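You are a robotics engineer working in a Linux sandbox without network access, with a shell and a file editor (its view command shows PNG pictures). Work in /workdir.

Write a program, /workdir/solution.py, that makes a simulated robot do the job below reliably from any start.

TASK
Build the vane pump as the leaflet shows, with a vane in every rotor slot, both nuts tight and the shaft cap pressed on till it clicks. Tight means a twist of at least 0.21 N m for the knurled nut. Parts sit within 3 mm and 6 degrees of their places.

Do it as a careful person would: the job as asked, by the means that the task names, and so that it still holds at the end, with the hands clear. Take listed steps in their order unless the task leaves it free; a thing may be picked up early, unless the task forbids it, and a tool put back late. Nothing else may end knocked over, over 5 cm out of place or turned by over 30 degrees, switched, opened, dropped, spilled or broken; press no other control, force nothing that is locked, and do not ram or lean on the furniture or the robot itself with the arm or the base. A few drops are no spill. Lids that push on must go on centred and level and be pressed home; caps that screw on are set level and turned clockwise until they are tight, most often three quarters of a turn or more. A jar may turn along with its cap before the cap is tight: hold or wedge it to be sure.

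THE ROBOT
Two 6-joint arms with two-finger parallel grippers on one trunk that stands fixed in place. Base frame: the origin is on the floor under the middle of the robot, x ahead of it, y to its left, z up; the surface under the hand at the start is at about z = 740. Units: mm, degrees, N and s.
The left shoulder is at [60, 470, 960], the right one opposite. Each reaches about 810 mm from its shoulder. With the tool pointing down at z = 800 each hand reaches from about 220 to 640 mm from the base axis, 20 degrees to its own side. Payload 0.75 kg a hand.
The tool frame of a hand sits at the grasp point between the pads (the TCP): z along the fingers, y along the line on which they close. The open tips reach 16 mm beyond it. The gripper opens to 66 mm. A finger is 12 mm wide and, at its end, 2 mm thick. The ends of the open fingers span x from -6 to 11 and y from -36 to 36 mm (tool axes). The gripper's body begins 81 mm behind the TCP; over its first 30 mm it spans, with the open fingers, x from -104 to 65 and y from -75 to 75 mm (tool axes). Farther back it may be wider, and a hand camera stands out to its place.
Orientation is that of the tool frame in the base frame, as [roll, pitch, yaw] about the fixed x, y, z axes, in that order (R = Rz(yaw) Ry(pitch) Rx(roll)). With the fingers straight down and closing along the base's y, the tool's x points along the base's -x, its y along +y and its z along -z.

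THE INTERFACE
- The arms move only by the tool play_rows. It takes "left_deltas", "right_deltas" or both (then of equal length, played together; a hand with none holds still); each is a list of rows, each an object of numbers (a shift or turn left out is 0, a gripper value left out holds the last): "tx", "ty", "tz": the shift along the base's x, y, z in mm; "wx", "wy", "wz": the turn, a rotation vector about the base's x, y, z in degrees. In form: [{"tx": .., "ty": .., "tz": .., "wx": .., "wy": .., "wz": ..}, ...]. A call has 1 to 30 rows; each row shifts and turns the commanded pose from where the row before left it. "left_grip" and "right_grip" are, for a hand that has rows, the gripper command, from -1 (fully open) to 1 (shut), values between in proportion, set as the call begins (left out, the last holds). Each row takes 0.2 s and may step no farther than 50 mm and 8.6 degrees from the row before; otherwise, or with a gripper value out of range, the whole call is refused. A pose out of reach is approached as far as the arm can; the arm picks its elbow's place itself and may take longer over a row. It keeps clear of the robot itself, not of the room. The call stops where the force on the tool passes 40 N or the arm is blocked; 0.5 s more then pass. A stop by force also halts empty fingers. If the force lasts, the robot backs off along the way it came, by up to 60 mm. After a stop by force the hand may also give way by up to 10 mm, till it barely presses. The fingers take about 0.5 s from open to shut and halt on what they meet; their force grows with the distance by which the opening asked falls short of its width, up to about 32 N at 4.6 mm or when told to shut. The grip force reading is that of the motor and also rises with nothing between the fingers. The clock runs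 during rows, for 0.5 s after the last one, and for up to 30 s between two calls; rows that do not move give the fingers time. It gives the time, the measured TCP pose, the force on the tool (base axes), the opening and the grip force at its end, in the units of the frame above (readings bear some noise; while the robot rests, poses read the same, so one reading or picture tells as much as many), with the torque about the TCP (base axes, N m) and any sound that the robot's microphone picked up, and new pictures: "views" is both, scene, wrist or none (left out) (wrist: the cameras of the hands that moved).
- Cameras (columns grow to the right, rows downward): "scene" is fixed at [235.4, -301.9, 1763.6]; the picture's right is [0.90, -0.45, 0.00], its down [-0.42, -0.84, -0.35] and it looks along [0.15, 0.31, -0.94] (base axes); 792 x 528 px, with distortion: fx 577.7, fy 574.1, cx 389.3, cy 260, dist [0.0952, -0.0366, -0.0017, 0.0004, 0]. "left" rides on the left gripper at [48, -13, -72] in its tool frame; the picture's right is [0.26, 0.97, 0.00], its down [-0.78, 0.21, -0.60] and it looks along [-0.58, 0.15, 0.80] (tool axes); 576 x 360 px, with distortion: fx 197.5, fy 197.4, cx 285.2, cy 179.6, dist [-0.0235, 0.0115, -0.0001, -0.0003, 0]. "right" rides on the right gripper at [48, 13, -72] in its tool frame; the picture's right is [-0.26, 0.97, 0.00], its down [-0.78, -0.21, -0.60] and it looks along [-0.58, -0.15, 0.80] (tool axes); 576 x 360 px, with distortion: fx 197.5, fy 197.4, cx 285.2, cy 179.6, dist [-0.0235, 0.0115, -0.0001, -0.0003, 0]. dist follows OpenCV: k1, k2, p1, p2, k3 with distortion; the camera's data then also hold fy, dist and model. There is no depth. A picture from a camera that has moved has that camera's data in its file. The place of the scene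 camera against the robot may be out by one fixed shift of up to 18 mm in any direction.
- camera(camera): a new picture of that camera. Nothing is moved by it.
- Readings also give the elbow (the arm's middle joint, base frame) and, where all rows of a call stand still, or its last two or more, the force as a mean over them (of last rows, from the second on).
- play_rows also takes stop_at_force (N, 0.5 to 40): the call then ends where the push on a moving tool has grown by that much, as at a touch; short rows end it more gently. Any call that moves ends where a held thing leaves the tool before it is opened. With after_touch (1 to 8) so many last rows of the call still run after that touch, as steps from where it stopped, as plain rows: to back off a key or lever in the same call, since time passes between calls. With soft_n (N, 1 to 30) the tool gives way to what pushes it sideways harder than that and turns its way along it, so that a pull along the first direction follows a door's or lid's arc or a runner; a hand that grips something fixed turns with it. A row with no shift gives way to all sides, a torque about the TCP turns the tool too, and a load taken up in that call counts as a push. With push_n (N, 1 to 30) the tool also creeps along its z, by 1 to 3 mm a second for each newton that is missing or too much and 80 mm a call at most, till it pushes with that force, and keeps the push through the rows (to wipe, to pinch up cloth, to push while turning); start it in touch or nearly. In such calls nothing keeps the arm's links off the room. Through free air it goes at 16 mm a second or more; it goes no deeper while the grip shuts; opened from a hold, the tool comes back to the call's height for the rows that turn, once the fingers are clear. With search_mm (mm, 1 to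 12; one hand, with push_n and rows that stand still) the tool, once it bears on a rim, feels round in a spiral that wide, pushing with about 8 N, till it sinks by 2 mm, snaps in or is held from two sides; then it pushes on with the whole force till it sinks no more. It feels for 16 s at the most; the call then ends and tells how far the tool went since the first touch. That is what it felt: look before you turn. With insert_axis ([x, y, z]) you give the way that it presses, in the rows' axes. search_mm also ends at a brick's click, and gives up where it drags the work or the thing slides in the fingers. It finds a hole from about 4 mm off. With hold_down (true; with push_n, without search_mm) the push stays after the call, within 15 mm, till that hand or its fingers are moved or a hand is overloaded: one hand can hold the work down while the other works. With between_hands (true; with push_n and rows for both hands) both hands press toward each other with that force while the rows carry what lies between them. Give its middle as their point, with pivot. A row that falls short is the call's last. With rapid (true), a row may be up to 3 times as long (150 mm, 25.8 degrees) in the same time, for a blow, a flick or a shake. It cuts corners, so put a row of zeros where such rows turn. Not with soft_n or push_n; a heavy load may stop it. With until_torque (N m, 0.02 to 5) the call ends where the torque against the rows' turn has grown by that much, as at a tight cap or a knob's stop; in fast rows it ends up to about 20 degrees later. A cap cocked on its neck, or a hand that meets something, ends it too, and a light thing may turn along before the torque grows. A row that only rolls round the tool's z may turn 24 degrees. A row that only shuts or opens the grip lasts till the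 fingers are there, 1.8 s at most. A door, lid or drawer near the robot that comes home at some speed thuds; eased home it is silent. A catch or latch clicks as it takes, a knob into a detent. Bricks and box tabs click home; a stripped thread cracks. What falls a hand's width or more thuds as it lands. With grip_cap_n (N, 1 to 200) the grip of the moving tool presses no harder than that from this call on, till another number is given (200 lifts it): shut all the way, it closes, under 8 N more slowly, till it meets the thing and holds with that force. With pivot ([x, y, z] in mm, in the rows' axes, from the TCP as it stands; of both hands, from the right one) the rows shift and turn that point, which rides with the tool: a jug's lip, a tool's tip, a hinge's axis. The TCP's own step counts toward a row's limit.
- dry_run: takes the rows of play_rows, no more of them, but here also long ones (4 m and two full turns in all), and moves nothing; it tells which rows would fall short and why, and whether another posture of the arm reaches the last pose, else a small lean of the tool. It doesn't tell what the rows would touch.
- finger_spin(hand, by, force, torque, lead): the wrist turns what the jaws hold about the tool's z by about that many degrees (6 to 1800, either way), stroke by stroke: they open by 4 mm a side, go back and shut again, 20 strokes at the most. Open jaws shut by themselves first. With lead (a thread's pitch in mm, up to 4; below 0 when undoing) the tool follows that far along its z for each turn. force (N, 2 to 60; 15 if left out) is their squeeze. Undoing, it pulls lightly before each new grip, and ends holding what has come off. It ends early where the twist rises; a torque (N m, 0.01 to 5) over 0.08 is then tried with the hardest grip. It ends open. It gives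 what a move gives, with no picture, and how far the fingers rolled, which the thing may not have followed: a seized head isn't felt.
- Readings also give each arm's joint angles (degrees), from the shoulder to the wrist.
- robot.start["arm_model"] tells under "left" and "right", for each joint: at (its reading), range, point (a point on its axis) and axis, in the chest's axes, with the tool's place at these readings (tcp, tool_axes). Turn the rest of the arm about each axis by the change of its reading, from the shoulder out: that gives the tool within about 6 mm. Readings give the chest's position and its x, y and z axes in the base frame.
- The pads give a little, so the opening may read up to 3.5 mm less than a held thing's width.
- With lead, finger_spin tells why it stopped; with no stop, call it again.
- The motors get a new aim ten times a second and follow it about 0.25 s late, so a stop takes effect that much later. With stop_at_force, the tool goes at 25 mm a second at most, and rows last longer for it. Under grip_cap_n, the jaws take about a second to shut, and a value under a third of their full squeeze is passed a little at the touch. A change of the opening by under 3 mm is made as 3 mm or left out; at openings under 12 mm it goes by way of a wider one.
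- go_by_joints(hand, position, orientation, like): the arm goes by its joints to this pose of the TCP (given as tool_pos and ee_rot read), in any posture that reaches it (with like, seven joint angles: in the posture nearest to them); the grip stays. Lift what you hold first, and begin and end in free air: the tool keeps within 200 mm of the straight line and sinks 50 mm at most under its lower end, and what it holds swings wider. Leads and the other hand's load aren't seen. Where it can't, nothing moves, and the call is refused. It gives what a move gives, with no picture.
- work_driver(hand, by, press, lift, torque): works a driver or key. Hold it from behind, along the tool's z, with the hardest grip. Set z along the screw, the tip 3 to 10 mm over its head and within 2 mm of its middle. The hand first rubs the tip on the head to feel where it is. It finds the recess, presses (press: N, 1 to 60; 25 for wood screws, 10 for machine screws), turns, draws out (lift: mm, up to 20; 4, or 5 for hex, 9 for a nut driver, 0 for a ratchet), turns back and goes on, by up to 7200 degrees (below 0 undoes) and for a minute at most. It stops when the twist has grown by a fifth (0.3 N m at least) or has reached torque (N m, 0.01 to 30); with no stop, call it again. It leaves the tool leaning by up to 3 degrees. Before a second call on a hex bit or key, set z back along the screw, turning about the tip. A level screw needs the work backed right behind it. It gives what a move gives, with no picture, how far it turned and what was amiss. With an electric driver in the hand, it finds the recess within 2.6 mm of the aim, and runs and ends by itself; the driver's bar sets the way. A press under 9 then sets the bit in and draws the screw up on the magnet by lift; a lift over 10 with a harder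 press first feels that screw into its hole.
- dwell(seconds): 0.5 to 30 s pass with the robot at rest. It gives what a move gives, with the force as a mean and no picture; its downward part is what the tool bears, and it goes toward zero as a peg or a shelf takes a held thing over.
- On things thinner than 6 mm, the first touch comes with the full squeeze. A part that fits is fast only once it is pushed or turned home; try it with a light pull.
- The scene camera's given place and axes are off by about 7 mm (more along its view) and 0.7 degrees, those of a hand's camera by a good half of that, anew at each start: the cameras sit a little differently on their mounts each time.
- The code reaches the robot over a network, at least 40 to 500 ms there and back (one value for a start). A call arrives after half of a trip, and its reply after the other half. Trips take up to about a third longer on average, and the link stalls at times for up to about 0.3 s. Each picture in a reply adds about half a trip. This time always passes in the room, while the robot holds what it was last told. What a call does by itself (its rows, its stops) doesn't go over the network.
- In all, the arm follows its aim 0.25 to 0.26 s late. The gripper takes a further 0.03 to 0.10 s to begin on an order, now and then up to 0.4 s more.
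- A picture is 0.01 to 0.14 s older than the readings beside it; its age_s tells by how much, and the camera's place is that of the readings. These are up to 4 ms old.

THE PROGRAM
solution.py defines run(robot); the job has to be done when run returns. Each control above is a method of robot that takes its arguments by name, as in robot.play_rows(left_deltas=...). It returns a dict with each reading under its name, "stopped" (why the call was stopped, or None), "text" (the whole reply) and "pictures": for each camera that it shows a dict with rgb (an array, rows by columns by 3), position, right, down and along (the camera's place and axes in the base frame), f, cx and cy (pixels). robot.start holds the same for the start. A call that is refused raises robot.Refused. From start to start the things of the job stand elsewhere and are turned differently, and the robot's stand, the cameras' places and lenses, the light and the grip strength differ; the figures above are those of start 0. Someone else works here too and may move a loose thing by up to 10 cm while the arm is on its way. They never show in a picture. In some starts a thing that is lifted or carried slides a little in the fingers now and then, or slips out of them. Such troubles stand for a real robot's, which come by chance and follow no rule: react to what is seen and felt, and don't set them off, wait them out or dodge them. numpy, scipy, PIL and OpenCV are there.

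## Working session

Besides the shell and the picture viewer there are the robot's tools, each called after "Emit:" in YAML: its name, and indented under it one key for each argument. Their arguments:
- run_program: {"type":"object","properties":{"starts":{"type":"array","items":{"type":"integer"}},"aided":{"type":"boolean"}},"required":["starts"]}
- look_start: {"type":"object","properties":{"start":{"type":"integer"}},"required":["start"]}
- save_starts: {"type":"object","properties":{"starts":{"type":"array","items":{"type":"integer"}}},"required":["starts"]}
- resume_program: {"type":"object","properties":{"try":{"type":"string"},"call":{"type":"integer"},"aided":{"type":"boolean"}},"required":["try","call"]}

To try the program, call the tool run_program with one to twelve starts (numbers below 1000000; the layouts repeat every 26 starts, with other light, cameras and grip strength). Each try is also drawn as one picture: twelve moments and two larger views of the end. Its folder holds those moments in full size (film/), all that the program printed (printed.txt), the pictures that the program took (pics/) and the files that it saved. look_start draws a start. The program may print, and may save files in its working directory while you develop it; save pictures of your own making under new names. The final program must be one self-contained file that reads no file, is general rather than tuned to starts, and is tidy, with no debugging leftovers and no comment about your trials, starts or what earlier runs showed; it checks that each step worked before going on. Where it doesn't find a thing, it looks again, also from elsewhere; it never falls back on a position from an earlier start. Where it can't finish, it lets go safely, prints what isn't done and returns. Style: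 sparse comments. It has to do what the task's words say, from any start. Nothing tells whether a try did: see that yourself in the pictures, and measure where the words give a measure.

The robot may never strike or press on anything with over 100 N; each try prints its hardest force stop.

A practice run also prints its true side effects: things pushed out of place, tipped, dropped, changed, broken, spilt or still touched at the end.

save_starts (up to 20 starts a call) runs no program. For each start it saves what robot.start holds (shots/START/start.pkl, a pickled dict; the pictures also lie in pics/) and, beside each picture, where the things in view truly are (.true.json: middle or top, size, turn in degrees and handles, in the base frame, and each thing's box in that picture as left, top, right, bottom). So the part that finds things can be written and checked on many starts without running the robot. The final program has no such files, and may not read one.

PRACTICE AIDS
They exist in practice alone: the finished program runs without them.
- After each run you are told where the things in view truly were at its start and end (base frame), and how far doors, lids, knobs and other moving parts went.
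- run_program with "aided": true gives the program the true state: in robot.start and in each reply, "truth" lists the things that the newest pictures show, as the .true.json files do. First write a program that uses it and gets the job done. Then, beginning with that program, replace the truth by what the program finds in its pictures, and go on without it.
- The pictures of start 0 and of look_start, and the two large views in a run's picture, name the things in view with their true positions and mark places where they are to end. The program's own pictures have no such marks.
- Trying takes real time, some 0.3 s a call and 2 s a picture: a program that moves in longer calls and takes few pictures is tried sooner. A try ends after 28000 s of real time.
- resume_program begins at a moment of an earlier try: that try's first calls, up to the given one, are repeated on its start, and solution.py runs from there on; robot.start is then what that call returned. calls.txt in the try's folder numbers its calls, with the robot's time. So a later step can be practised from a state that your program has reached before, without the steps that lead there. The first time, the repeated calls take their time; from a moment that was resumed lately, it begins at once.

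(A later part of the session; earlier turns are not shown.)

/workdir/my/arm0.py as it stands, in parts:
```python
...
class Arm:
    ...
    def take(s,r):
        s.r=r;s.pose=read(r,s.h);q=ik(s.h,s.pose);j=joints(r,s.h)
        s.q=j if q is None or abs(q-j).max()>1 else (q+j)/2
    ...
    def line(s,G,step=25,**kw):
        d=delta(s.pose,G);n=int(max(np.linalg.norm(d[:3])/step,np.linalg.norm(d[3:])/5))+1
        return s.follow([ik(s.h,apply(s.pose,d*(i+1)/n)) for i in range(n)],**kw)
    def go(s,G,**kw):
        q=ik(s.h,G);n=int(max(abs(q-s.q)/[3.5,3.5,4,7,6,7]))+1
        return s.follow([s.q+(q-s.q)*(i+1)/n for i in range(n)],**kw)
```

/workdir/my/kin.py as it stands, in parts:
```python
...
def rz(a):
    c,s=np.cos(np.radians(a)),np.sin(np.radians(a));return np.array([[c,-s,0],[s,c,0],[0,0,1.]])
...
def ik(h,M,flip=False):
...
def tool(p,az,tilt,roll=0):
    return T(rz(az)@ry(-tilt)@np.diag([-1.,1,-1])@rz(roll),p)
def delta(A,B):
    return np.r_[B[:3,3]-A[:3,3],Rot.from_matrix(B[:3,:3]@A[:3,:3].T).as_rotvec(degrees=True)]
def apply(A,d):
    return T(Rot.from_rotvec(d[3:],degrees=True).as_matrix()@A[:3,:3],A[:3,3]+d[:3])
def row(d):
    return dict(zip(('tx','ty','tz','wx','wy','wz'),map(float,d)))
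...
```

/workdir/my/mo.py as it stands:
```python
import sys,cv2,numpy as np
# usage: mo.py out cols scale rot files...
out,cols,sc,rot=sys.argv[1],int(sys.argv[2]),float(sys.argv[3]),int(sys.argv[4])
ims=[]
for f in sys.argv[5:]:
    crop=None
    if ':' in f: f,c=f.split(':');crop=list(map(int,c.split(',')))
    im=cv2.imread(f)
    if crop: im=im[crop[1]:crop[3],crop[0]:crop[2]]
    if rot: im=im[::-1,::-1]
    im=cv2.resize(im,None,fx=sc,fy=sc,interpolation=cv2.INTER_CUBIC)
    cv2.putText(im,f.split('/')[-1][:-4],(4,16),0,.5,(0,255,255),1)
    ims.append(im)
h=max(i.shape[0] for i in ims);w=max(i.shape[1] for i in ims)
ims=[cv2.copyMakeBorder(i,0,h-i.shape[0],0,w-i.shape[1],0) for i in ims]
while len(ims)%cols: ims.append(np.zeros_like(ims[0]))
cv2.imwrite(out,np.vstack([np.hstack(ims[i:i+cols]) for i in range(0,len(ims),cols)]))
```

Emit:
run_program:
  starts: [0,1]
  aided: true

```text
start 0: the program ran to its end; ended at 143 s after 99 calls; force stops 0; side effects: none; picture: runs/006_start0/film.png
truly, at the start (base frame, mm): bronze wear plate middle [473.0, 201.0, 762.0], turned -84.0 degrees; cam ring middle [378.0, 190.0, 756.0], turned 20.0 degrees; steel port plate middle [576.0, 212.0, 762.0], turned -84.0 degrees; pump cover middle [380.0, 310.0, 755.0], turned 52.0 degrees; dowel pin middle [640.0, -207.0, 778.0], turned -101.0 degrees; dowel pin middle [632.0, -246.0, 778.0], turned -101.0 degrees; pump shaft middle [623.0, -295.0, 791.0], turned -101.0 degrees; slotted rotor middle [604.0, -363.0, 777.0], turned -101.0 degrees; pump vane middle [559.0, -192.0, 770.0], turned -11.0 degrees; pump vane middle [553.0, -227.0, 770.0], turned -11.0 degrees; pump vane middle [546.0, -262.0, 770.0], turned -11.0 degrees; pump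 vane middle [539.0, -298.0, 770.0], turned -11.0 degrees; pump vane middle [532.0, -333.0, 770.0], turned -11.0 degrees; pump vane middle [525.0, -368.0, 770.0], turned -11.0 degrees; knurled nut middle [455.0, -332.0, 751.0], turned -14.0 degrees; knurled nut middle [432.0, -153.0, 751.0], turned -11.0 degrees
truly, at the end (base frame, mm): bronze wear plate middle [473.0, 201.0, 762.0], turned -84.0 degrees; cam ring middle [378.0, 190.0, 756.0], turned 20.0 degrees; steel port plate middle [576.0, 212.0, 762.0], turned -84.0 degrees; pump cover middle [380.0, 310.0, 755.0], turned 52.0 degrees; dowel pin middle [640.0, -207.0, 778.0], turned -101.0 degrees; dowel pin middle [632.0, -246.0, 778.0], turned -101.0 degrees; pump shaft middle [623.0, -295.0, 791.0], turned -101.0 degrees; slotted rotor middle [604.0, -363.0, 777.0], turned -101.0 degrees; pump vane middle [559.0, -192.0, 770.0], turned -11.0 degrees; pump vane middle [553.0, -227.0, 770.0], turned -11.0 degrees; pump vane middle [546.0, -262.0, 770.0], turned -11.0 degrees; pump vane middle [539.0, -298.0, 770.0], turned -11.0 degrees; pump vane middle [532.0, -333.0, 770.0], turned -11.0 degrees; pump vane middle [525.0, -368.0, 770.0], turned -11.0 degrees; knurled nut middle [455.0, -332.0, 751.0], turned -14.0 degrees; knurled nut middle [432.0, -153.0, 751.0], turned -11.0 degrees
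plain rms radial,tang,z by iter [[1.12, 1.6, 1.6], [0.64, 1.21, 1.47], [0.85, 0.91, 1.61], [0.87, 0.84, 1.18]]
pad2 rms radial,tang,z by iter [[0.74, 1.9, 1.57], [1.08, 1.24, 1.52], [0.95, 1.07, 1.34], [0.83, 1.11, 1.67]]
slow rms radial,tang,z by iter [[0.59, 0.97, 0.85], [1.28, 0.55, 2.07], [0.77, 0.61, 1.52], [0.54, 1.01, 1.29]]
[[0.32, -0.73, -0.54, -1.38, 0.42, 1.24], [0.06, 0.91, 0.38, 0.1, 0.14, 0.08]]

start 1: the program ran to its end; ended at 132 s after 99 calls; force stops 0; side effects: none; picture: runs/006_start1/film.png
truly, at the start (base frame, mm): bronze wear plate middle [489.0, 333.0, 762.0], turned -80.0 degrees; cam ring middle [608.0, 522.0, 763.0], turned -50.0 degrees; steel port plate middle [591.0, 351.0, 762.0], turned -80.0 degrees; pump cover middle [349.0, 256.0, 749.0], turned 99.0 degrees; dowel pin middle [511.0, -97.0, 778.0], turned -83.0 degrees; dowel pin middle [516.0, -137.0, 778.0], turned -83.0 degrees; pump shaft middle [522.0, -186.0, 791.0], turned -83.0 degrees; slotted rotor middle [524.0, -256.0, 777.0], turned -83.0 degrees; pump vane middle [429.0, -107.0, 770.0], turned 7.0 degrees; pump vane middle [434.0, -142.0, 770.0], turned 7.0 degrees; pump vane middle [438.0, -178.0, 770.0], turned 7.0 degrees; pump vane middle [442.0, -214.0, 770.0], turned 7.0 degrees; pump vane middle [447.0, -250.0, 770.0], turned 7.0 degrees; pump vane middle [451.0, -285.0, 770.0], turned 7.0 degrees; knurled nut middle [377.0, 21.0, 751.0], turned -76.0 degrees; knurled nut middle [603.0, 161.0, 751.0], turned 35.0 degrees
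truly, at the end (base frame, mm): bronze wear plate middle [489.0, 333.0, 762.0], turned -80.0 degrees; cam ring middle [608.0, 522.0, 763.0], turned -50.0 degrees; steel port plate middle [591.0, 351.0, 762.0], turned -80.0 degrees; pump cover middle [349.0, 256.0, 749.0], turned 99.0 degrees; dowel pin middle [511.0, -97.0, 778.0], turned -83.0 degrees; dowel pin middle [516.0, -137.0, 778.0], turned -83.0 degrees; pump shaft middle [522.0, -186.0, 791.0], turned -83.0 degrees; slotted rotor middle [524.0, -256.0, 777.0], turned -83.0 degrees; pump vane middle [429.0, -107.0, 770.0], turned 7.0 degrees; pump vane middle [434.0, -142.0, 770.0], turned 7.0 degrees; pump vane middle [438.0, -178.0, 770.0], turned 7.0 degrees; pump vane middle [442.0, -214.0, 770.0], turned 7.0 degrees; pump vane middle [447.0, -250.0, 770.0], turned 7.0 degrees; pump vane middle [451.0, -285.0, 770.0], turned 7.0 degrees; knurled nut middle [377.0, 21.0, 751.0], turned -76.0 degrees; knurled nut middle [603.0, 161.0, 751.0], turned 35.0 degrees
plain rms radial,tang,z by iter [[0.87, 1.41, 1.94], [0.94, 1.21, 1.53], [0.97, 1.07, 1.93], [1.01, 0.6, 1.78]]
pad2 rms radial,tang,z by iter [[0.89, 1.55, 1.33], [0.98, 0.58, 1.1], [0.83, 0.6, 1.28], [1.54, 0.5, 2.5]]
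slow rms radial,tang,z by iter [[1.08, 1.95, 0.84], [0.64, 1.13, 1.62], [0.98, 0.91, 2.14], [0.44, 0.94, 0.86]]
[[0.58, -1.16, 0.8, -2.54, -1.2, 2.74], [0.11, 0.96, 0.42, 0.09, 0.06, 0.15]]
```

```bash
cd /workdir; cat > my/t.py <<'E'
import sys;sys.path.insert(0,'my')
import pickle
from kin import *
np.set_printoptions(precision=2,suppress=True,linewidth=200,floatmode='fixed',sign=' ')
log=pickle.load(open(f'runs/006_start1/log.pkl','rb'))
pu=log[0][2]
for i,(q0,Q,u,q,x) in enumerate(log[:26]+log[65:85]):
    print(i,'du',u-pu,'dq',q-q0,'u-q',u-q);pu=u
E
python3 my/t.py
```

```text
0 du [ 0.00  0.00  0.00  0.00  0.00  0.00] dq [-12.71  25.41  -0.05   0.79 -64.37 -60.54] u-q [ 0.18  0.74 -1.50 -1.90 -0.56  1.83]
1 du [ 0.37 -2.46 -1.61 -1.47  0.94  2.24] dq [-0.01 -0.33 -2.10 -0.59  0.72  1.36] u-q [ 0.56 -1.40 -1.01 -2.78 -0.33  2.70]
2 du [ 0.00 -0.23  0.80 -0.47 -0.57  0.32] dq [ 0.02 -0.19 -0.15 -0.40 -0.06  0.24] u-q [ 0.54 -1.43 -0.06 -2.86 -0.84  2.79]
3 du [ 0.00 -0.03  0.00 -0.18 -0.00  0.08] dq [ 0.02 -0.05 -0.00 -0.41  0.01  0.13] u-q [ 0.52 -1.41 -0.06 -2.63 -0.85  2.74]
4 du [ 0.00 -0.00  0.49 -0.02  0.00  0.01] dq [-0.00 -0.04  0.97 -0.01 -1.08  0.05] u-q [ 0.52 -1.37 -0.54 -2.65  0.23  2.70]
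5 du [-0.47 -0.36  0.93  0.69 -0.24 -1.18] dq [-0.22 -0.19  0.57  0.50  0.07 -0.73] u-q [ 0.27 -1.53 -0.18 -2.46 -0.08  2.26]
6 du [ 0.29 -0.05  0.06 -0.45  0.00  0.80] dq [ 0.02 -0.02  0.12 -0.71  0.06  0.97] u-q [ 0.54 -1.55 -0.24 -2.19 -0.14  2.09]
7 du [ 0.00  0.00  0.01  0.24  0.00 -0.71] dq [ 0.02 -0.07  0.07 -0.02 -0.05 -0.49] u-q [ 0.52 -1.48 -0.29 -1.93 -0.09  1.87]
8 du [ 0.00  0.00 -0.00  0.00 -0.00 -0.06] dq [ 0.06 -0.01  0.01 -0.05  0.00 -0.03] u-q [ 0.47 -1.47 -0.30 -1.88 -0.09  1.84]
9 du [ 0.11  5.87 -5.86 -0.12  1.26  0.74] dq [-0.00  4.19 -5.03  0.15  1.19 -0.06] u-q [ 0.58  0.21 -1.12 -2.15 -0.02  2.64]
10 du [ 0.00 -2.27  0.00  0.11  0.06  0.00] dq [-0.00 -0.27 -0.32  0.43  0.18 -0.04] u-q [ 0.58 -1.80 -0.81 -2.46 -0.15  2.68]
11 du [-0.00 -0.10  0.89 -0.24 -0.12 -0.00] dq [ 0.01 -0.39  0.56 -0.12 -0.32  0.20] u-q [ 0.57 -1.50 -0.47 -2.58  0.06  2.48]
12 du [ 0.00  2.05 -0.92 -0.04  0.12 -0.58] dq [ 0.18  0.05  0.09 -0.66 -0.09  0.28] u-q [ 0.39  0.49 -1.48 -1.96  0.26  1.61]
13 du [ 0.71 -7.09  8.78 -0.86 -2.84  2.03] dq [ 0.63 -4.99  7.39 -0.42 -2.49  1.20] u-q [ 0.47 -1.61 -0.09 -2.40 -0.09  2.45]
14 du [ 0.03 -0.00  0.15 -0.03  0.00 -0.59] dq [-0.01 -0.07  0.32 -0.01 -0.05 -0.16] u-q [ 0.51 -1.54 -0.25 -2.41 -0.04  2.02]
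15 du [ 0.00  2.00 -0.87 -0.00  0.00  0.58] dq [ 0.01  0.01 -0.04  0.07 -0.23  0.03] u-q [ 0.50  0.45 -1.09 -2.48  0.19  2.57]
16 du [ 0.00 -0.00  0.00  0.00  0.00 -0.00] dq [-0.01  0.10  0.05  0.01 -0.15 -0.01] u-q [ 0.51  0.35 -1.14 -2.49  0.34  2.58]
17 du [ 0.98  0.15  2.69 -1.44 -1.97  2.05] dq [ 1.19  0.30  1.71 -1.73 -1.64  2.40] u-q [ 0.30  0.21 -0.16 -2.20  0.01  2.23]
18 du [-0.29 -2.05  0.02  0.16  0.05 -0.61] dq [-0.19 -0.20  0.12  0.40  0.17 -0.63] u-q [ 0.20 -1.65 -0.26 -2.44 -0.12  2.25]
19 du [ 0.23 -0.00 -0.87 -0.13 -0.02  0.58] dq [-0.02 -0.08 -0.31  0.38 -0.16 -0.11] u-q [ 0.45 -1.56 -0.82 -2.95  0.02  2.93]
20 du [ 0.00  1.95  0.90  0.00  0.00  0.00] dq [-0.00  0.25  0.04 -0.06  0.17 -0.07] u-q [ 0.45  0.14  0.04 -2.89 -0.15  3.01]
21 du [-1.50  0.65 -3.56  1.77  1.99 -3.09] dq [-1.57  0.62 -2.72  1.54  1.88 -2.72] u-q [ 0.52  0.17 -0.80 -2.67 -0.03  2.65]
22 du [ 0.31 -1.93  0.83 -0.15  0.02  0.63] dq [ 0.03  0.02 -0.26 -0.05  0.54  0.24] u-q [ 0.81 -1.78  0.30 -2.76 -0.56  3.03]
23 du [ 0.00 -0.00  0.00 -0.00 -0.06  0.13] dq [ 0.10 -0.11  0.22 -0.21 -0.26  0.45] u-q [ 0.70 -1.68  0.07 -2.55 -0.35  2.72]
24 du [ 0.08  0.00  0.07  0.00 -0.07 -0.44] dq [ 0.20 -0.01  0.02 -0.33  0.05  0.17] u-q [ 0.58 -1.67  0.12 -2.21 -0.47  2.10]
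25 du [ 0.20  4.96 -6.55 -0.09  2.68 -0.00] dq [ 0.19  2.88 -4.95  0.08  1.92 -0.21] u-q [ 0.59  0.41 -1.48 -2.38  0.30  2.31]
26 du [-1.19  1.80 -3.81  1.65  1.99 -1.71] dq [-1.67  2.93 -2.50  2.28 -0.50 -3.06] u-q [ 0.30  0.40 -1.13 -2.57 -0.15  2.45]
27 du [ 0.24  0.05 -0.15 -0.41  0.20  0.56] dq [-0.01  0.06 -0.01 -0.85 -0.01  0.97] u-q [ 0.55  0.38 -1.28 -2.13  0.05  2.04]
28 du [ 0.00  0.00  0.00  0.08  0.00 -0.31] dq [ 0.02  0.33 -0.90  0.02  0.71 -0.45] u-q [ 0.53  0.05 -0.38 -2.08 -0.66  2.17]
29 du [ 0.00 -2.02  1.03  0.00 -0.24  0.28] dq [-0.01 -0.09  0.10 -0.04  0.04  0.04] u-q [ 0.54 -1.88  0.55 -2.04 -0.94  2.42]
30 du [ 1.20 -5.18  8.92 -1.58 -3.60  2.23] dq [ 1.01 -5.11  8.41 -1.25 -3.19  2.02] u-q [ 0.74 -1.95  1.06 -2.37 -1.35  2.63]
31 du [ 0.25 -0.17  0.52 -0.14 -0.58  0.25] dq [ 0.39 -0.37  0.85  0.58 -1.04 -0.36] u-q [ 0.59 -1.75  0.73 -3.09 -0.89  3.23]
32 du [ 0.00  1.97 -0.00  0.00  0.16  0.00] dq [-0.01  0.16  0.23 -0.35 -0.14  0.37] u-q [ 0.60  0.06  0.50 -2.74 -0.59  2.87]
33 du [ 0.00 -1.93 -0.91 -0.19  0.00  0.16] dq [ 0.01 -0.08 -0.15 -0.20  0.03  0.15] u-q [ 0.58 -1.79 -0.25 -2.72 -0.62  2.88]
34 du [ 0.29  2.42 -0.59 -0.44  0.04  0.61] dq [ 0.27  0.56 -0.70 -0.57  0.14  0.53] u-q [ 0.61  0.07 -0.15 -2.59 -0.71  2.95]
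35 du [ 0.00  0.00 -0.00  0.00  0.06  0.06] dq [ 0.00  0.01 -0.01 -0.00  0.01  0.01] u-q [ 0.60  0.06 -0.13 -2.59 -0.66  3.01]
36 du [ 0.00  0.00  0.91  0.00  0.00  0.00] dq [ 0.00 -0.00  0.58  0.16 -0.18  0.08] u-q [ 0.60  0.06  0.20 -2.75 -0.48  2.93]
37 du [ 0.00  0.00 -1.02 -0.01  0.00 -0.03] dq [ 0.02  0.12 -0.57 -0.30  0.26  0.42] u-q [ 0.57 -0.06 -0.24 -2.46 -0.74  2.48]
38 du [-2.47  0.83  1.07  2.96 -1.16 -4.50] dq [-2.02  0.70  0.45  2.67 -1.12 -4.16] u-q [ 0.12  0.07  0.38 -2.17 -0.79  2.14]
39 du [-0.15 -0.00 -0.93  0.13  0.09 -0.14] dq [-0.36  0.16 -0.57  0.89  0.26 -1.18] u-q [ 0.34 -0.09  0.02 -2.93 -0.96  3.19]
40 du [ 0.20 -1.89  0.97 -0.25 -0.14  0.49] dq [-0.03 -0.11  0.28  0.21 -0.02 -0.05] u-q [ 0.57 -1.88  0.72 -3.39 -1.08  3.73]
41 du [ 0.01 -0.01  0.03 -0.22  0.00  0.25] dq [-0.01 -0.01  0.01 -0.30 -0.00  0.62] u-q [ 0.59 -1.88  0.73 -3.31 -1.07  3.35]
42 du [ 0.76 -2.51  0.57 -1.08  2.04  1.47] dq [ 0.62 -2.62  0.88 -1.09  1.43  1.38] u-q [ 0.73 -1.78  0.42 -3.29 -0.47  3.45]
43 du [ 0.10  1.92 -0.93 -0.11  0.13  0.09] dq [ 0.28 -0.03  0.09 -0.88 -0.00  0.82] u-q [ 0.55  0.18 -0.60 -2.52 -0.34  2.72]
44 du [ 0.00  0.02  0.00  0.25 -0.00 -0.39] dq [-0.00  0.01 -0.08  0.00  0.02 -0.00] u-q [ 0.55  0.19 -0.52 -2.27 -0.35  2.33]
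45 du [-0.00  0.00  0.00  0.13  0.00 -0.13] dq [ 0.02  0.01 -0.01 -0.02  0.01  0.09] u-q [ 0.53  0.18 -0.50 -2.11 -0.36  2.11]
```

```bash
cd /workdir; cat > solution.py <<'E'
import sys, pickle, time
sys.path.insert(0,'/workdir/my')
from arm0 import *
np.set_printoptions(precision=2,suppress=True,linewidth=200,floatmode='fixed',sign=' ')
def run(robot):
    a=Arm(robot,'right')
    b=Arm(robot,'left');b.go(tool([300,400,1000],0,0))
    G0=tool([490,0,950],47,40)
    a.go(G0)
    f=open('out.txt','w')
    def step(d,n=1,pad=0,tag=''):
        p=a.pose.copy();q=a.q.copy()
        dd=np.r_[rz(47)@d,0,0,0]
        a.take(robot.play_rows(right_deltas=[row(dd/n)]*n+[{}]*pad));a.cmd=apply(a.cmd,dd)
        x=delta(p,a.pose);e=delta(a.pose,a.cmd)
        print(tag,d,n,'moved',x[:3]@rz(47),x[3:]@rz(47),'lag',e[:3]@rz(47),file=f)
    step([0,-8,0])
    for s in (.2,.5,1,2):
        for k in range(7): step([0,-s,0])
    for k in range(5): step([0,-2,0],10)
    step([0,0,-30],3)
    for s in (.3,1):
        for k in range(7): step([0,0,-s])
    for k in range(5): step([0,0,-3],10)
    for k in range(3): step([0,0,0],3)
    f.close()
E
```

```text
(no output)
```

Emit:
run_program:
  starts: [1]

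```text
start 1: the program ran to its end; ended at 68 s after 59 calls; force stops 0; side effects: none; picture: runs/007_start1/film.png
truly, at the start (base frame, mm): bronze wear plate middle [489.0, 333.0, 762.0], turned -80.0 degrees; cam ring middle [608.0, 522.0, 763.0], turned -50.0 degrees; steel port plate middle [591.0, 351.0, 762.0], turned -80.0 degrees; pump cover middle [349.0, 256.0, 749.0], turned 99.0 degrees; dowel pin middle [511.0, -97.0, 778.0], turned -83.0 degrees; dowel pin middle [516.0, -137.0, 778.0], turned -83.0 degrees; pump shaft middle [522.0, -186.0, 791.0], turned -83.0 degrees; slotted rotor middle [524.0, -256.0, 777.0], turned -83.0 degrees; pump vane middle [429.0, -107.0, 770.0], turned 7.0 degrees; pump vane middle [434.0, -142.0, 770.0], turned 7.0 degrees; pump vane middle [438.0, -178.0, 770.0], turned 7.0 degrees; pump vane middle [442.0, -214.0, 770.0], turned 7.0 degrees; pump vane middle [447.0, -250.0, 770.0], turned 7.0 degrees; pump vane middle [451.0, -285.0, 770.0], turned 7.0 degrees; knurled nut middle [377.0, 21.0, 751.0], turned -76.0 degrees; knurled nut middle [603.0, 161.0, 751.0], turned 35.0 degrees
truly, at the end (base frame, mm): bronze wear plate middle [489.0, 333.0, 762.0], turned -80.0 degrees; cam ring middle [608.0, 522.0, 763.0], turned -50.0 degrees; steel port plate middle [591.0, 351.0, 762.0], turned -80.0 degrees; pump cover middle [349.0, 256.0, 749.0], turned 99.0 degrees; dowel pin middle [511.0, -97.0, 778.0], turned -83.0 degrees; dowel pin middle [516.0, -137.0, 778.0], turned -83.0 degrees; pump shaft middle [522.0, -186.0, 791.0], turned -83.0 degrees; slotted rotor middle [524.0, -256.0, 777.0], turned -83.0 degrees; pump vane middle [429.0, -107.0, 770.0], turned 7.0 degrees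; pump vane middle [434.0, -142.0, 770.0], turned 7.0 degrees; pump vane middle [438.0, -178.0, 770.0], turned 7.0 degrees; pump vane middle [442.0, -214.0, 770.0], turned 7.0 degrees; pump vane middle [447.0, -250.0, 770.0], turned 7.0 degrees; pump vane middle [451.0, -285.0, 770.0], turned 7.0 degrees; knurled nut middle [377.0, 21.0, 751.0], turned -76.0 degrees; knurled nut middle [603.0, 161.0, 751.0], turned 35.0 degrees
```

```bash
cd /workdir; cat runs/007_start1/out.txt
```

```text
 [0, -8, 0] 1 moved [ 1.39 -8.82  0.60] [ 0.00 -0.20  0.00] lag [ 5.24 -0.51  3.06]
 [0, -0.2, 0] 1 moved [ 0.06 -0.21  0.00] [ 0.00  0.00  0.00] lag [ 5.18 -0.49  3.06]
 [0, -0.2, 0] 1 moved [ 0.15  0.14  0.00] [ 0.00  0.00  0.00] lag [ 5.03 -0.83  3.06]
 [0, -0.2, 0] 1 moved [ 0.21 -0.08  0.10] [ 0.00 -0.10  0.00] lag [ 4.82 -0.95  2.96]
 [0, -0.2, 0] 1 moved [ 0.14 -0.00  0.00] [ 0.00  0.00  0.00] lag [ 4.68 -1.15  2.96]
 [0, -0.2, 0] 1 moved [ 0.00  0.00  0.00] [ 0.00  0.00  0.00] lag [ 4.68 -1.35  2.96]
 [0, -0.2, 0] 1 moved [ 0.08  0.21 -0.10] [-0.00  0.00  0.10] lag [ 4.60 -1.76  3.06]
 [0, -0.2, 0] 1 moved [ 0.70 -0.17 -1.70] [-0.00  0.10  0.00] lag [ 3.90 -1.79  4.76]
 [0, -0.5, 0] 1 moved [ 0.14 -0.00  0.10] [ 0.00 -0.10 -0.00] lag [ 3.76 -2.29  4.66]
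 [0, -0.5, 0] 1 moved [ 0.12 -0.57  0.10] [ 0.00  0.00  0.00] lag [ 3.64 -2.22  4.56]
 [0, -0.5, 0] 1 moved [ 0.07 -0.07  0.00] [ 0.00  0.00  0.00] lag [ 3.57 -2.64  4.56]
 [0, -0.5, 0] 1 moved [-0.03 -0.85 -0.10] [ 0.00  0.00  0.00] lag [ 3.60 -2.29  4.66]
 [0, -0.5, 0] 1 moved [ 0.00  0.00  0.00] [ 0.00  0.00  0.00] lag [ 3.60 -2.79  4.66]
 [0, -0.5, 0] 1 moved [ 0.40 -0.72  0.50] [ 0.00  0.00  0.00] lag [ 3.20 -2.57  4.16]
 [0, -0.5, 0] 1 moved [ 0.04 -0.92  0.40] [ 0.00  0.00  0.00] lag [ 3.16 -2.15  3.76]
 [0, -1, 0] 1 moved [ 0.05 -0.50  0.00] [ 0.00  0.00  0.00] lag [ 3.11 -2.66  3.76]
 [0, -1, 0] 1 moved [ 0.25 -0.86 -0.20] [ 0.00 -0.10  0.00] lag [ 2.86 -2.80  3.96]
 [0, -1, 0] 1 moved [-0.13 -1.62  0.10] [ 0.00  0.00  0.00] lag [ 2.98 -2.17  3.86]
 [0, -1, 0] 1 moved [ 0.06 -0.36  0.00] [ 0.08  0.00  0.06] lag [ 2.93 -2.82  3.86]
 [0, -1, 0] 1 moved [-0.06 -1.70 -0.30] [-0.08 -0.00 -0.06] lag [ 2.99 -2.12  4.16]
 [0, -1, 0] 1 moved [ 0.06 -0.21  0.00] [ 0.00  0.00  0.00] lag [ 2.92 -2.91  4.16]
 [0, -1, 0] 1 moved [ 0.29 -1.78  0.20] [ 0.00  0.00  0.00] lag [ 2.63 -2.13  3.96]
 [0, -2, 0] 1 moved [-0.23 -2.54 -0.10] [-0.00  0.00  0.10] lag [ 2.86 -1.59  4.06]
 [0, -2, 0] 1 moved [ 0.08 -1.70  0.00] [ 0.00 -0.00 -0.10] lag [ 2.78 -1.89  4.06]
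 [0, -2, 0] 1 moved [ 0.01 -1.77 -0.10] [ 0.08  0.00  0.06] lag [ 2.77 -2.12  4.16]
 [0, -2, 0] 1 moved [-0.24 -2.96  0.00] [ 0.00 -0.10 -0.10] lag [ 3.01 -1.16  4.16]
 [0, -2, 0] 1 moved [-0.04 -1.13  0.10] [-0.00  0.00  0.10] lag [ 3.05 -2.03  4.06]
 [0, -2, 0] 1 moved [-0.42 -1.90 -0.30] [-0.00  0.20 -0.00] lag [ 3.47 -2.13  4.36]
 [0, -2, 0] 1 moved [-0.16 -2.61  0.00] [-0.08 -0.10 -0.06] lag [ 3.64 -1.52  4.36]
 [0, -2, 0] 10 moved [-0.08 -0.35 -0.10] [ 0.08  0.10  0.06] lag [ 3.72 -3.17  4.46]
 [0, -2, 0] 10 moved [ 0.16 -1.49 -0.20] [ 0.00  0.00  0.00] lag [ 3.56 -3.68  4.66]
 [0, -2, 0] 10 moved [ 0.30 -1.50  0.20] [ 0.00  0.00  0.00] lag [ 3.26 -4.18  4.46]
 [0, -2, 0] 10 moved [-0.14 -1.91 -0.10] [ 0.00  0.00  0.00] lag [ 3.39 -4.27  4.56]
 [0, -2, 0] 10 moved [-0.04 -1.13  0.10] [ 0.00  0.00  0.00] lag [ 3.43 -5.14  4.46]
 [0, 0, -30] 3 moved [  0.42  -0.16 -23.40] [ 0.00 -0.50  0.00] lag [ 3.02 -4.99 -2.14]
 [0, 0, -0.3] 1 moved [-0.07 -0.07 -0.40] [ 0.00  0.00  0.00] lag [ 3.09 -4.92 -2.04]
 [0, 0, -0.3] 1 moved [-0.00 -0.14 -0.90] [ 0.00 -0.10  0.00] lag [ 3.09 -4.78 -1.44]
 [0, 0, -0.3] 1 moved [-0.21 -0.06 -0.30] [-0.00  0.10 -0.00] lag [ 3.31 -4.71 -1.44]
 [0, 0, -0.3] 1 moved [-0.07 -0.07 -2.80] [-0.00  0.20 -0.00] lag [ 3.38 -4.65  1.06]
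 [0, 0, -0.3] 1 moved [ 0.00  0.00 -0.10] [ 0.00  0.00  0.00] lag [ 3.38 -4.65  0.86]
 [0, 0, -0.3] 1 moved [ 0.00  0.00 -0.20] [ 0.00  0.00  0.00] lag [ 3.38 -4.65  0.76]
 [0, 0, -0.3] 1 moved [-0.00 -0.14 -2.60] [-0.00  0.30 -0.00] lag [ 3.39 -4.50  3.06]
 [0, 0, -1] 1 moved [ 0.49 -0.09  0.00] [ 0.00 -0.10 -0.10] lag [ 2.89 -4.42  2.06]
 [0, 0, -1] 1 moved [-0.00 -0.14 -1.50] [ 0.00  0.00  0.00] lag [ 2.90 -4.28  2.56]
 [0, 0, -1] 1 moved [ 0.56 -0.16  0.30] [ 0.00 -0.20 -0.00] lag [ 2.34 -4.11  1.26]
 [0, 0, -1] 1 moved [ 0.14 -0.15 -0.40] [ 0.00 -0.10  0.10] lag [ 2.20 -3.97  0.66]
 [0, 0, -1] 1 moved [ 0.14 -0.00 -0.40] [ 0.00 -0.10 -0.00] lag [ 2.06 -3.96  0.06]
 [0, 0, -1] 1 moved [ 0.28 -0.15 -0.10] [-0.08 -0.10 -0.06] lag [ 1.78 -3.81 -0.84]
 [0, 0, -1] 1 moved [-0.43 -0.13 -0.20] [-0.00  0.10  0.00] lag [ 2.21 -3.69 -1.64]
 [0, 0, -3] 10 moved [ 0.49 -0.09 -2.90] [ 0.00 -0.10 -0.00] lag [ 1.72 -3.60 -1.74]
 [0, 0, -3] 10 moved [-0.78 -0.18 -3.60] [-0.00  0.10 -0.10] lag [ 2.50 -3.41 -1.14]
 [0, 0, -3] 10 moved [ 0.21  0.06 -4.90] [ 0.08  0.20  0.06] lag [ 2.29 -3.48  0.76]
 [0, 0, -3] 10 moved [ 0.14 -0.00 -1.50] [-0.08 -0.20 -0.06] lag [ 2.15 -3.47 -0.74]
 [0, 0, -3] 10 moved [ 0.06 -0.21 -2.60] [-0.00 -0.00  0.10] lag [ 2.09 -3.26 -1.14]
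 [0, 0, 0] 3 moved [-0.14  0.00 -0.50] [ 0.00  0.00  0.00] lag [ 2.23 -3.26 -0.64]
 [0, 0, 0] 3 moved [-0.28  0.15 -0.40] [-0.00  0.10 -0.00] lag [ 2.50 -3.41 -0.24]
 [0, 0, 0] 3 moved [-0.14  0.00 -0.40] [ 0.00  0.00  0.00] lag [ 2.65 -3.42  0.16]
```

```bash
cd /workdir; cat > solution.py <<'E'
import sys, pickle, time
sys.path.insert(0,'/workdir/my')
from arm0 import *
np.set_printoptions(precision=1,suppress=True,linewidth=200,floatmode='fixed',sign=' ')
CAM={'left':np.array([48,-13,-72.]),'right':np.array([48,13,-72.])}
def run(robot):
    a=Arm(robot,'right');b=Arm(robot,'left')
    shots=[]
    def snap(arm,tag,*others):
        for x in (arm,)+others:
            r=robot.camera(camera=x.h)
            shots.append((tag,x.h,r['pictures'][x.h],x.pose.copy(),x.q.copy()))
            print(len(shots)-1,tag,x.h,x.pose[:3,3],x.q,file=f)
    f=open('out.txt','w')
    def over(arm,tag,c,h,az,tilt,roll=0,back=0):
        G=tool([0,0,0],az,tilt,roll)
        G[:3,3]=np.array(c)+[0,0,h]-G[:3,:3]@CAM[arm.h]-rz(az)@[back,0,0]
        if ik(arm.h,G) is None: print('unreach',tag,file=f);return
        U=G.copy();U[2,3]+=40
        if ik(arm.h,U) is not None: arm.go(U)
        arm.line(G);snap(arm,tag)
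    def up(arm):
        U=arm.pose.copy();U[2,3]+=60;arm.line(U)
    a.go(tool([330,-400,1000],0,0));b.go(tool([330,400,1000],0,0))
    over(b,'ring',[332,258,762],105,-30,-15,back=10);up(b)
    over(b,'ring',[332,258,762],105,-60,0,back=70);up(b)
    over(b,'bronze',[456,337,766],110,-10,-15,back=10);up(b)
    over(b,'bronze',[456,337,766],105,-40,0,back=50);up(b)
    over(b,'steel',[560,340,766],110,-10,-15,back=10);up(b)
    over(b,'steel',[560,340,766],105,-40,0,back=50);up(b)
    over(b,'cover',[618,164,759],105,-30,0,back=60);up(b)
    over(b,'nut',[378,93,762],105,-50,0,back=20)
    over(b,'nut',[378,93,762],50,-50,40,back=100);up(b);up(b)
    b.go(tool([400,200,960],-40,20))
    over(b,'base',[480,93,795],150,-40,0,back=10)
    over(b,'base',[480,93,795],110,-70,20,back=100)
    over(b,'base',[480,93,795],70,-20,40,back=150)
    over(b,'base',[480,93,795],30,-45,50,back=170)
    up(b);up(b)
    b.go(tool([430,180,980],-80,35,0))
    b.go(tool([430,180,980],-45,35,-160))
    over(b,'base',[480,93,795],170,-45,35,-160)
    over(b,'base',[480,93,795],160,-45,35,-160,back=30)
    up(b);b.go(tool([400,300,1000],-45,35,-160));b.go(tool([330,400,1000],0,0))
    over(a,'rotor',[547,-206,788],105,10,-10,back=10)
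    over(a,'rotor',[547,-206,788],95,40,15,back=70);up(a)
    over(a,'tray',[500,-160,770],220,20,0,back=70)
    over(a,'shaft',[534,-137,790],60,30,45,back=130);up(a)
    over(a,'shaft',[534,-137,790],150,30,0,back=30);up(a)
    over(a,'vanes',[462,-160,770],105,15,0,back=10)
    over(a,'vanes',[462,-160,770],75,40,35,back=80);up(a);up(a)
    # fingers seen by the other hand
    a.go(tool([400,-45,930],0,0));b.go(tool([400,70,960],-90,45));snap(b,'finger',a)
    a.go(tool([400,-45,930],90,0));snap(b,'finger',a)
    a.run([ik('right',a.cmd)],pad=4,right_grip=1);snap(b,'finger',a)
    b.run([ik('left',b.cmd)],pad=4,left_grip=1);snap(b,'finger')
    pickle.dump(shots,open('shots.pkl','wb'));f.close()
E
```

```text
(no output)
```

Emit:
run_program:
  starts: [11]

```text
start 11: the program ran to its end; ended at 145 s after 92 calls; force stops 1, the hardest at 53 N; side effects: none; picture: runs/008_start11/film.png
truly, at the start (base frame, mm): bronze wear plate middle [456.0, 337.0, 762.0], turned -88.0 degrees; cam ring middle [332.0, 258.0, 751.0], turned 8.0 degrees; steel port plate middle [560.0, 340.0, 762.0], turned -88.0 degrees; pump cover middle [618.0, 164.0, 749.0], turned 155.0 degrees; dowel pin middle [510.0, -50.0, 778.0], turned -75.0 degrees; dowel pin middle [521.0, -88.0, 778.0], turned -75.0 degrees; pump shaft middle [534.0, -137.0, 791.0], turned -75.0 degrees; slotted rotor middle [547.0, -206.0, 777.0], turned -75.0 degrees; pump vane middle [431.0, -72.0, 770.0], turned 15.0 degrees; pump vane middle [441.0, -106.0, 770.0], turned 15.0 degrees; pump vane middle [450.0, -141.0, 770.0], turned 15.0 degrees; pump vane middle [460.0, -176.0, 770.0], turned 15.0 degrees; pump vane middle [469.0, -210.0, 770.0], turned 15.0 degrees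; pump vane middle [479.0, -245.0, 770.0], turned 15.0 degrees; knurled nut middle [246.0, 35.0, 751.0], turned 113.0 degrees; knurled nut middle [378.0, 93.0, 751.0], turned -81.0 degrees
truly, at the end (base frame, mm): bronze wear plate middle [456.0, 337.0, 762.0], turned -88.0 degrees; cam ring middle [332.0, 258.0, 751.0], turned 8.0 degrees; steel port plate middle [560.0, 340.0, 762.0], turned -88.0 degrees; pump cover middle [618.0, 164.0, 749.0], turned 155.0 degrees; dowel pin middle [510.0, -50.0, 778.0], turned -75.0 degrees; dowel pin middle [521.0, -88.0, 778.0], turned -75.0 degrees; pump shaft middle [534.0, -137.0, 791.0], turned -75.0 degrees; slotted rotor middle [547.0, -206.0, 777.0], turned -75.0 degrees; pump vane middle [431.0, -72.0, 770.0], turned 15.0 degrees; pump vane middle [441.0, -106.0, 770.0], turned 15.0 degrees; pump vane middle [450.0, -141.0, 770.0], turned 15.0 degrees; pump vane middle [460.0, -176.0, 770.0], turned 15.0 degrees; pump vane middle [469.0, -210.0, 770.0], turned 15.0 degrees; pump vane middle [479.0, -245.0, 770.0], turned 15.0 degrees; knurled nut middle [246.0, 35.0, 751.0], turned 113.0 degrees; knurled nut middle [378.0, 93.0, 751.0], turned -81.0 degrees
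STOP stopped in row 11 (left hand): the force on the tool passed its limit at 53 N (the readings are from after the stop); the commanded pose is now the measured one
```

```bash
cd /workdir; cat runs/008_start11/out.txt; ls runs/008_start11/pics/*.png | xargs -n1 basename | tr '\n' ' '
```

```text
0 ring left [ 355.2  260.4  784.3] [  34.8   30.1  105.0    1.3   59.9    3.9]
1 ring left [ 328.5  284.0  791.7] [ 34.6  17.2 125.1   0.3  38.5 -26.0]
2 bronze left [ 476.1  345.6  794.5] [ 16.1  39.3  84.5   1.3  71.0   5.4]
3 bronze left [ 461.1  347.9  796.0] [ 16.8  28.6 103.0   0.3  48.7 -23.4]
4 steel left [ 579.2  351.1  793.3] [ 12.6  61.7  40.5   0.7  93.1   2.7]
5 steel left [ 566.9  349.8  798.6] [ 13.3  44.4  72.3   0.0  63.3 -26.9]
unreach cover
6 nut left [ 422.9  122.4  811.6] [44.7 38.6 80.6 -2.7 59.0  0.1]
7 nut left [ 337.9  128.0  766.3] [ 47.8  27.5 122.4  86.9   6.8 -90.9]
unreach base
8 base left [ 483.3  127.5  846.2] [ 35.3  35.0  82.1  13.8  47.3 -43.6]
9 base left [ 418.6  100.5  855.1] [  52.3   23.5  115.3 -108.7   17.9  133.6]
10 base left [ 424.7  191.4  798.4] [  35.2   24.9  127.2  162.5   16.6 -173.9]
11 base left [ 484.0   77.3  882.1] [  41.2   28.9   92.4   13.0   20.5  143.8]
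12 base left [ 455.9  125.2  863.3] [  39.7   23.8  103.1   10.5   20.0  143.3]
unreach rotor
13 rotor right [ 553.1 -219.1  827.9] [ 25.6  39.0  77.8   5.0  48.8 -17.7]
14 tray right [ 481.9 -180.0  917.7] [ 34.5  34.3  66.7   0.1  79.2  14.7]
15 shaft right [ 496.2 -167.1  847.7] [ 35.6  25.4 110.1 -70.9   2.4  75.2]
unreach shaft
16 vanes right [ 504.2 -163.8  804.7] [34.7 47.5 64.9 -0.2 67.4 20.9]
17 vanes right [ 466.3 -176.9  811.2] [ 34.9  27.0 111.2  16.7   8.2 -21.0]
18 finger left [ 291.7  112.8  958.2] [ 41.0   8.4 107.8  43.5  59.1 -64.9]
19 finger right [406.0 -39.7 911.7] [51.6 44.1 50.3 -1.1 85.2 52.8]
20 finger left [ 291.7  112.8  958.2] [ 41.0   8.4 107.8  43.5  59.1 -64.9]
21 finger right [399.3 -42.3 936.5] [ 51.2  43.7  46.2   1.1  91.4 -39.2]
22 finger left [ 291.7  112.8  958.2] [ 41.0   8.4 107.8  43.5  59.1 -64.9]
23 finger right [399.3 -42.3 937.4] [ 51.2  43.6  46.2   1.1  91.4 -39.3]
24 finger left [ 292.9  110.9  959.4] [ 41.0   8.5 107.6  43.8  58.8 -65.4]
000_left.png 000_right.png 000_scene.png 006_left.png 011_left.png 016_left.png 021_left.png 026_left.png 031_left.png 037_left.png 041_left.png 048_left.png 052_left.png 057_left.png 068_left.png 071_left.png 079_right.png 083_right.png 087_right.png 093_right.png 096_right.png 103_left.png 104_right.png 106_left.png 107_right.png 109_left.png 110_right.png 113_left.png 
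```

```bash
cd /workdir; P=runs/008_start11/pics; python3 my/mo.py my/a.png 3 1.6 1 $P/006_left.png:100,0,500,260 $P/016_left.png:100,0,500,260 $P/026_left.png:100,0,500,260 $P/011_left.png:100,0,500,260 $P/041_left.png:100,0,500,260 $P/048_left.png:100,0,500,260  $P/068_left.png:100,0,500,260 $P/071_left.png:100,0,500,260 $P/057_left.png:100,0,500,260 $P/079_right.png:100,0,500,260 $P/087_right.png:100,0,500,260 $P/093_right.png:100,0,500,260
```

```text
(no output)
```

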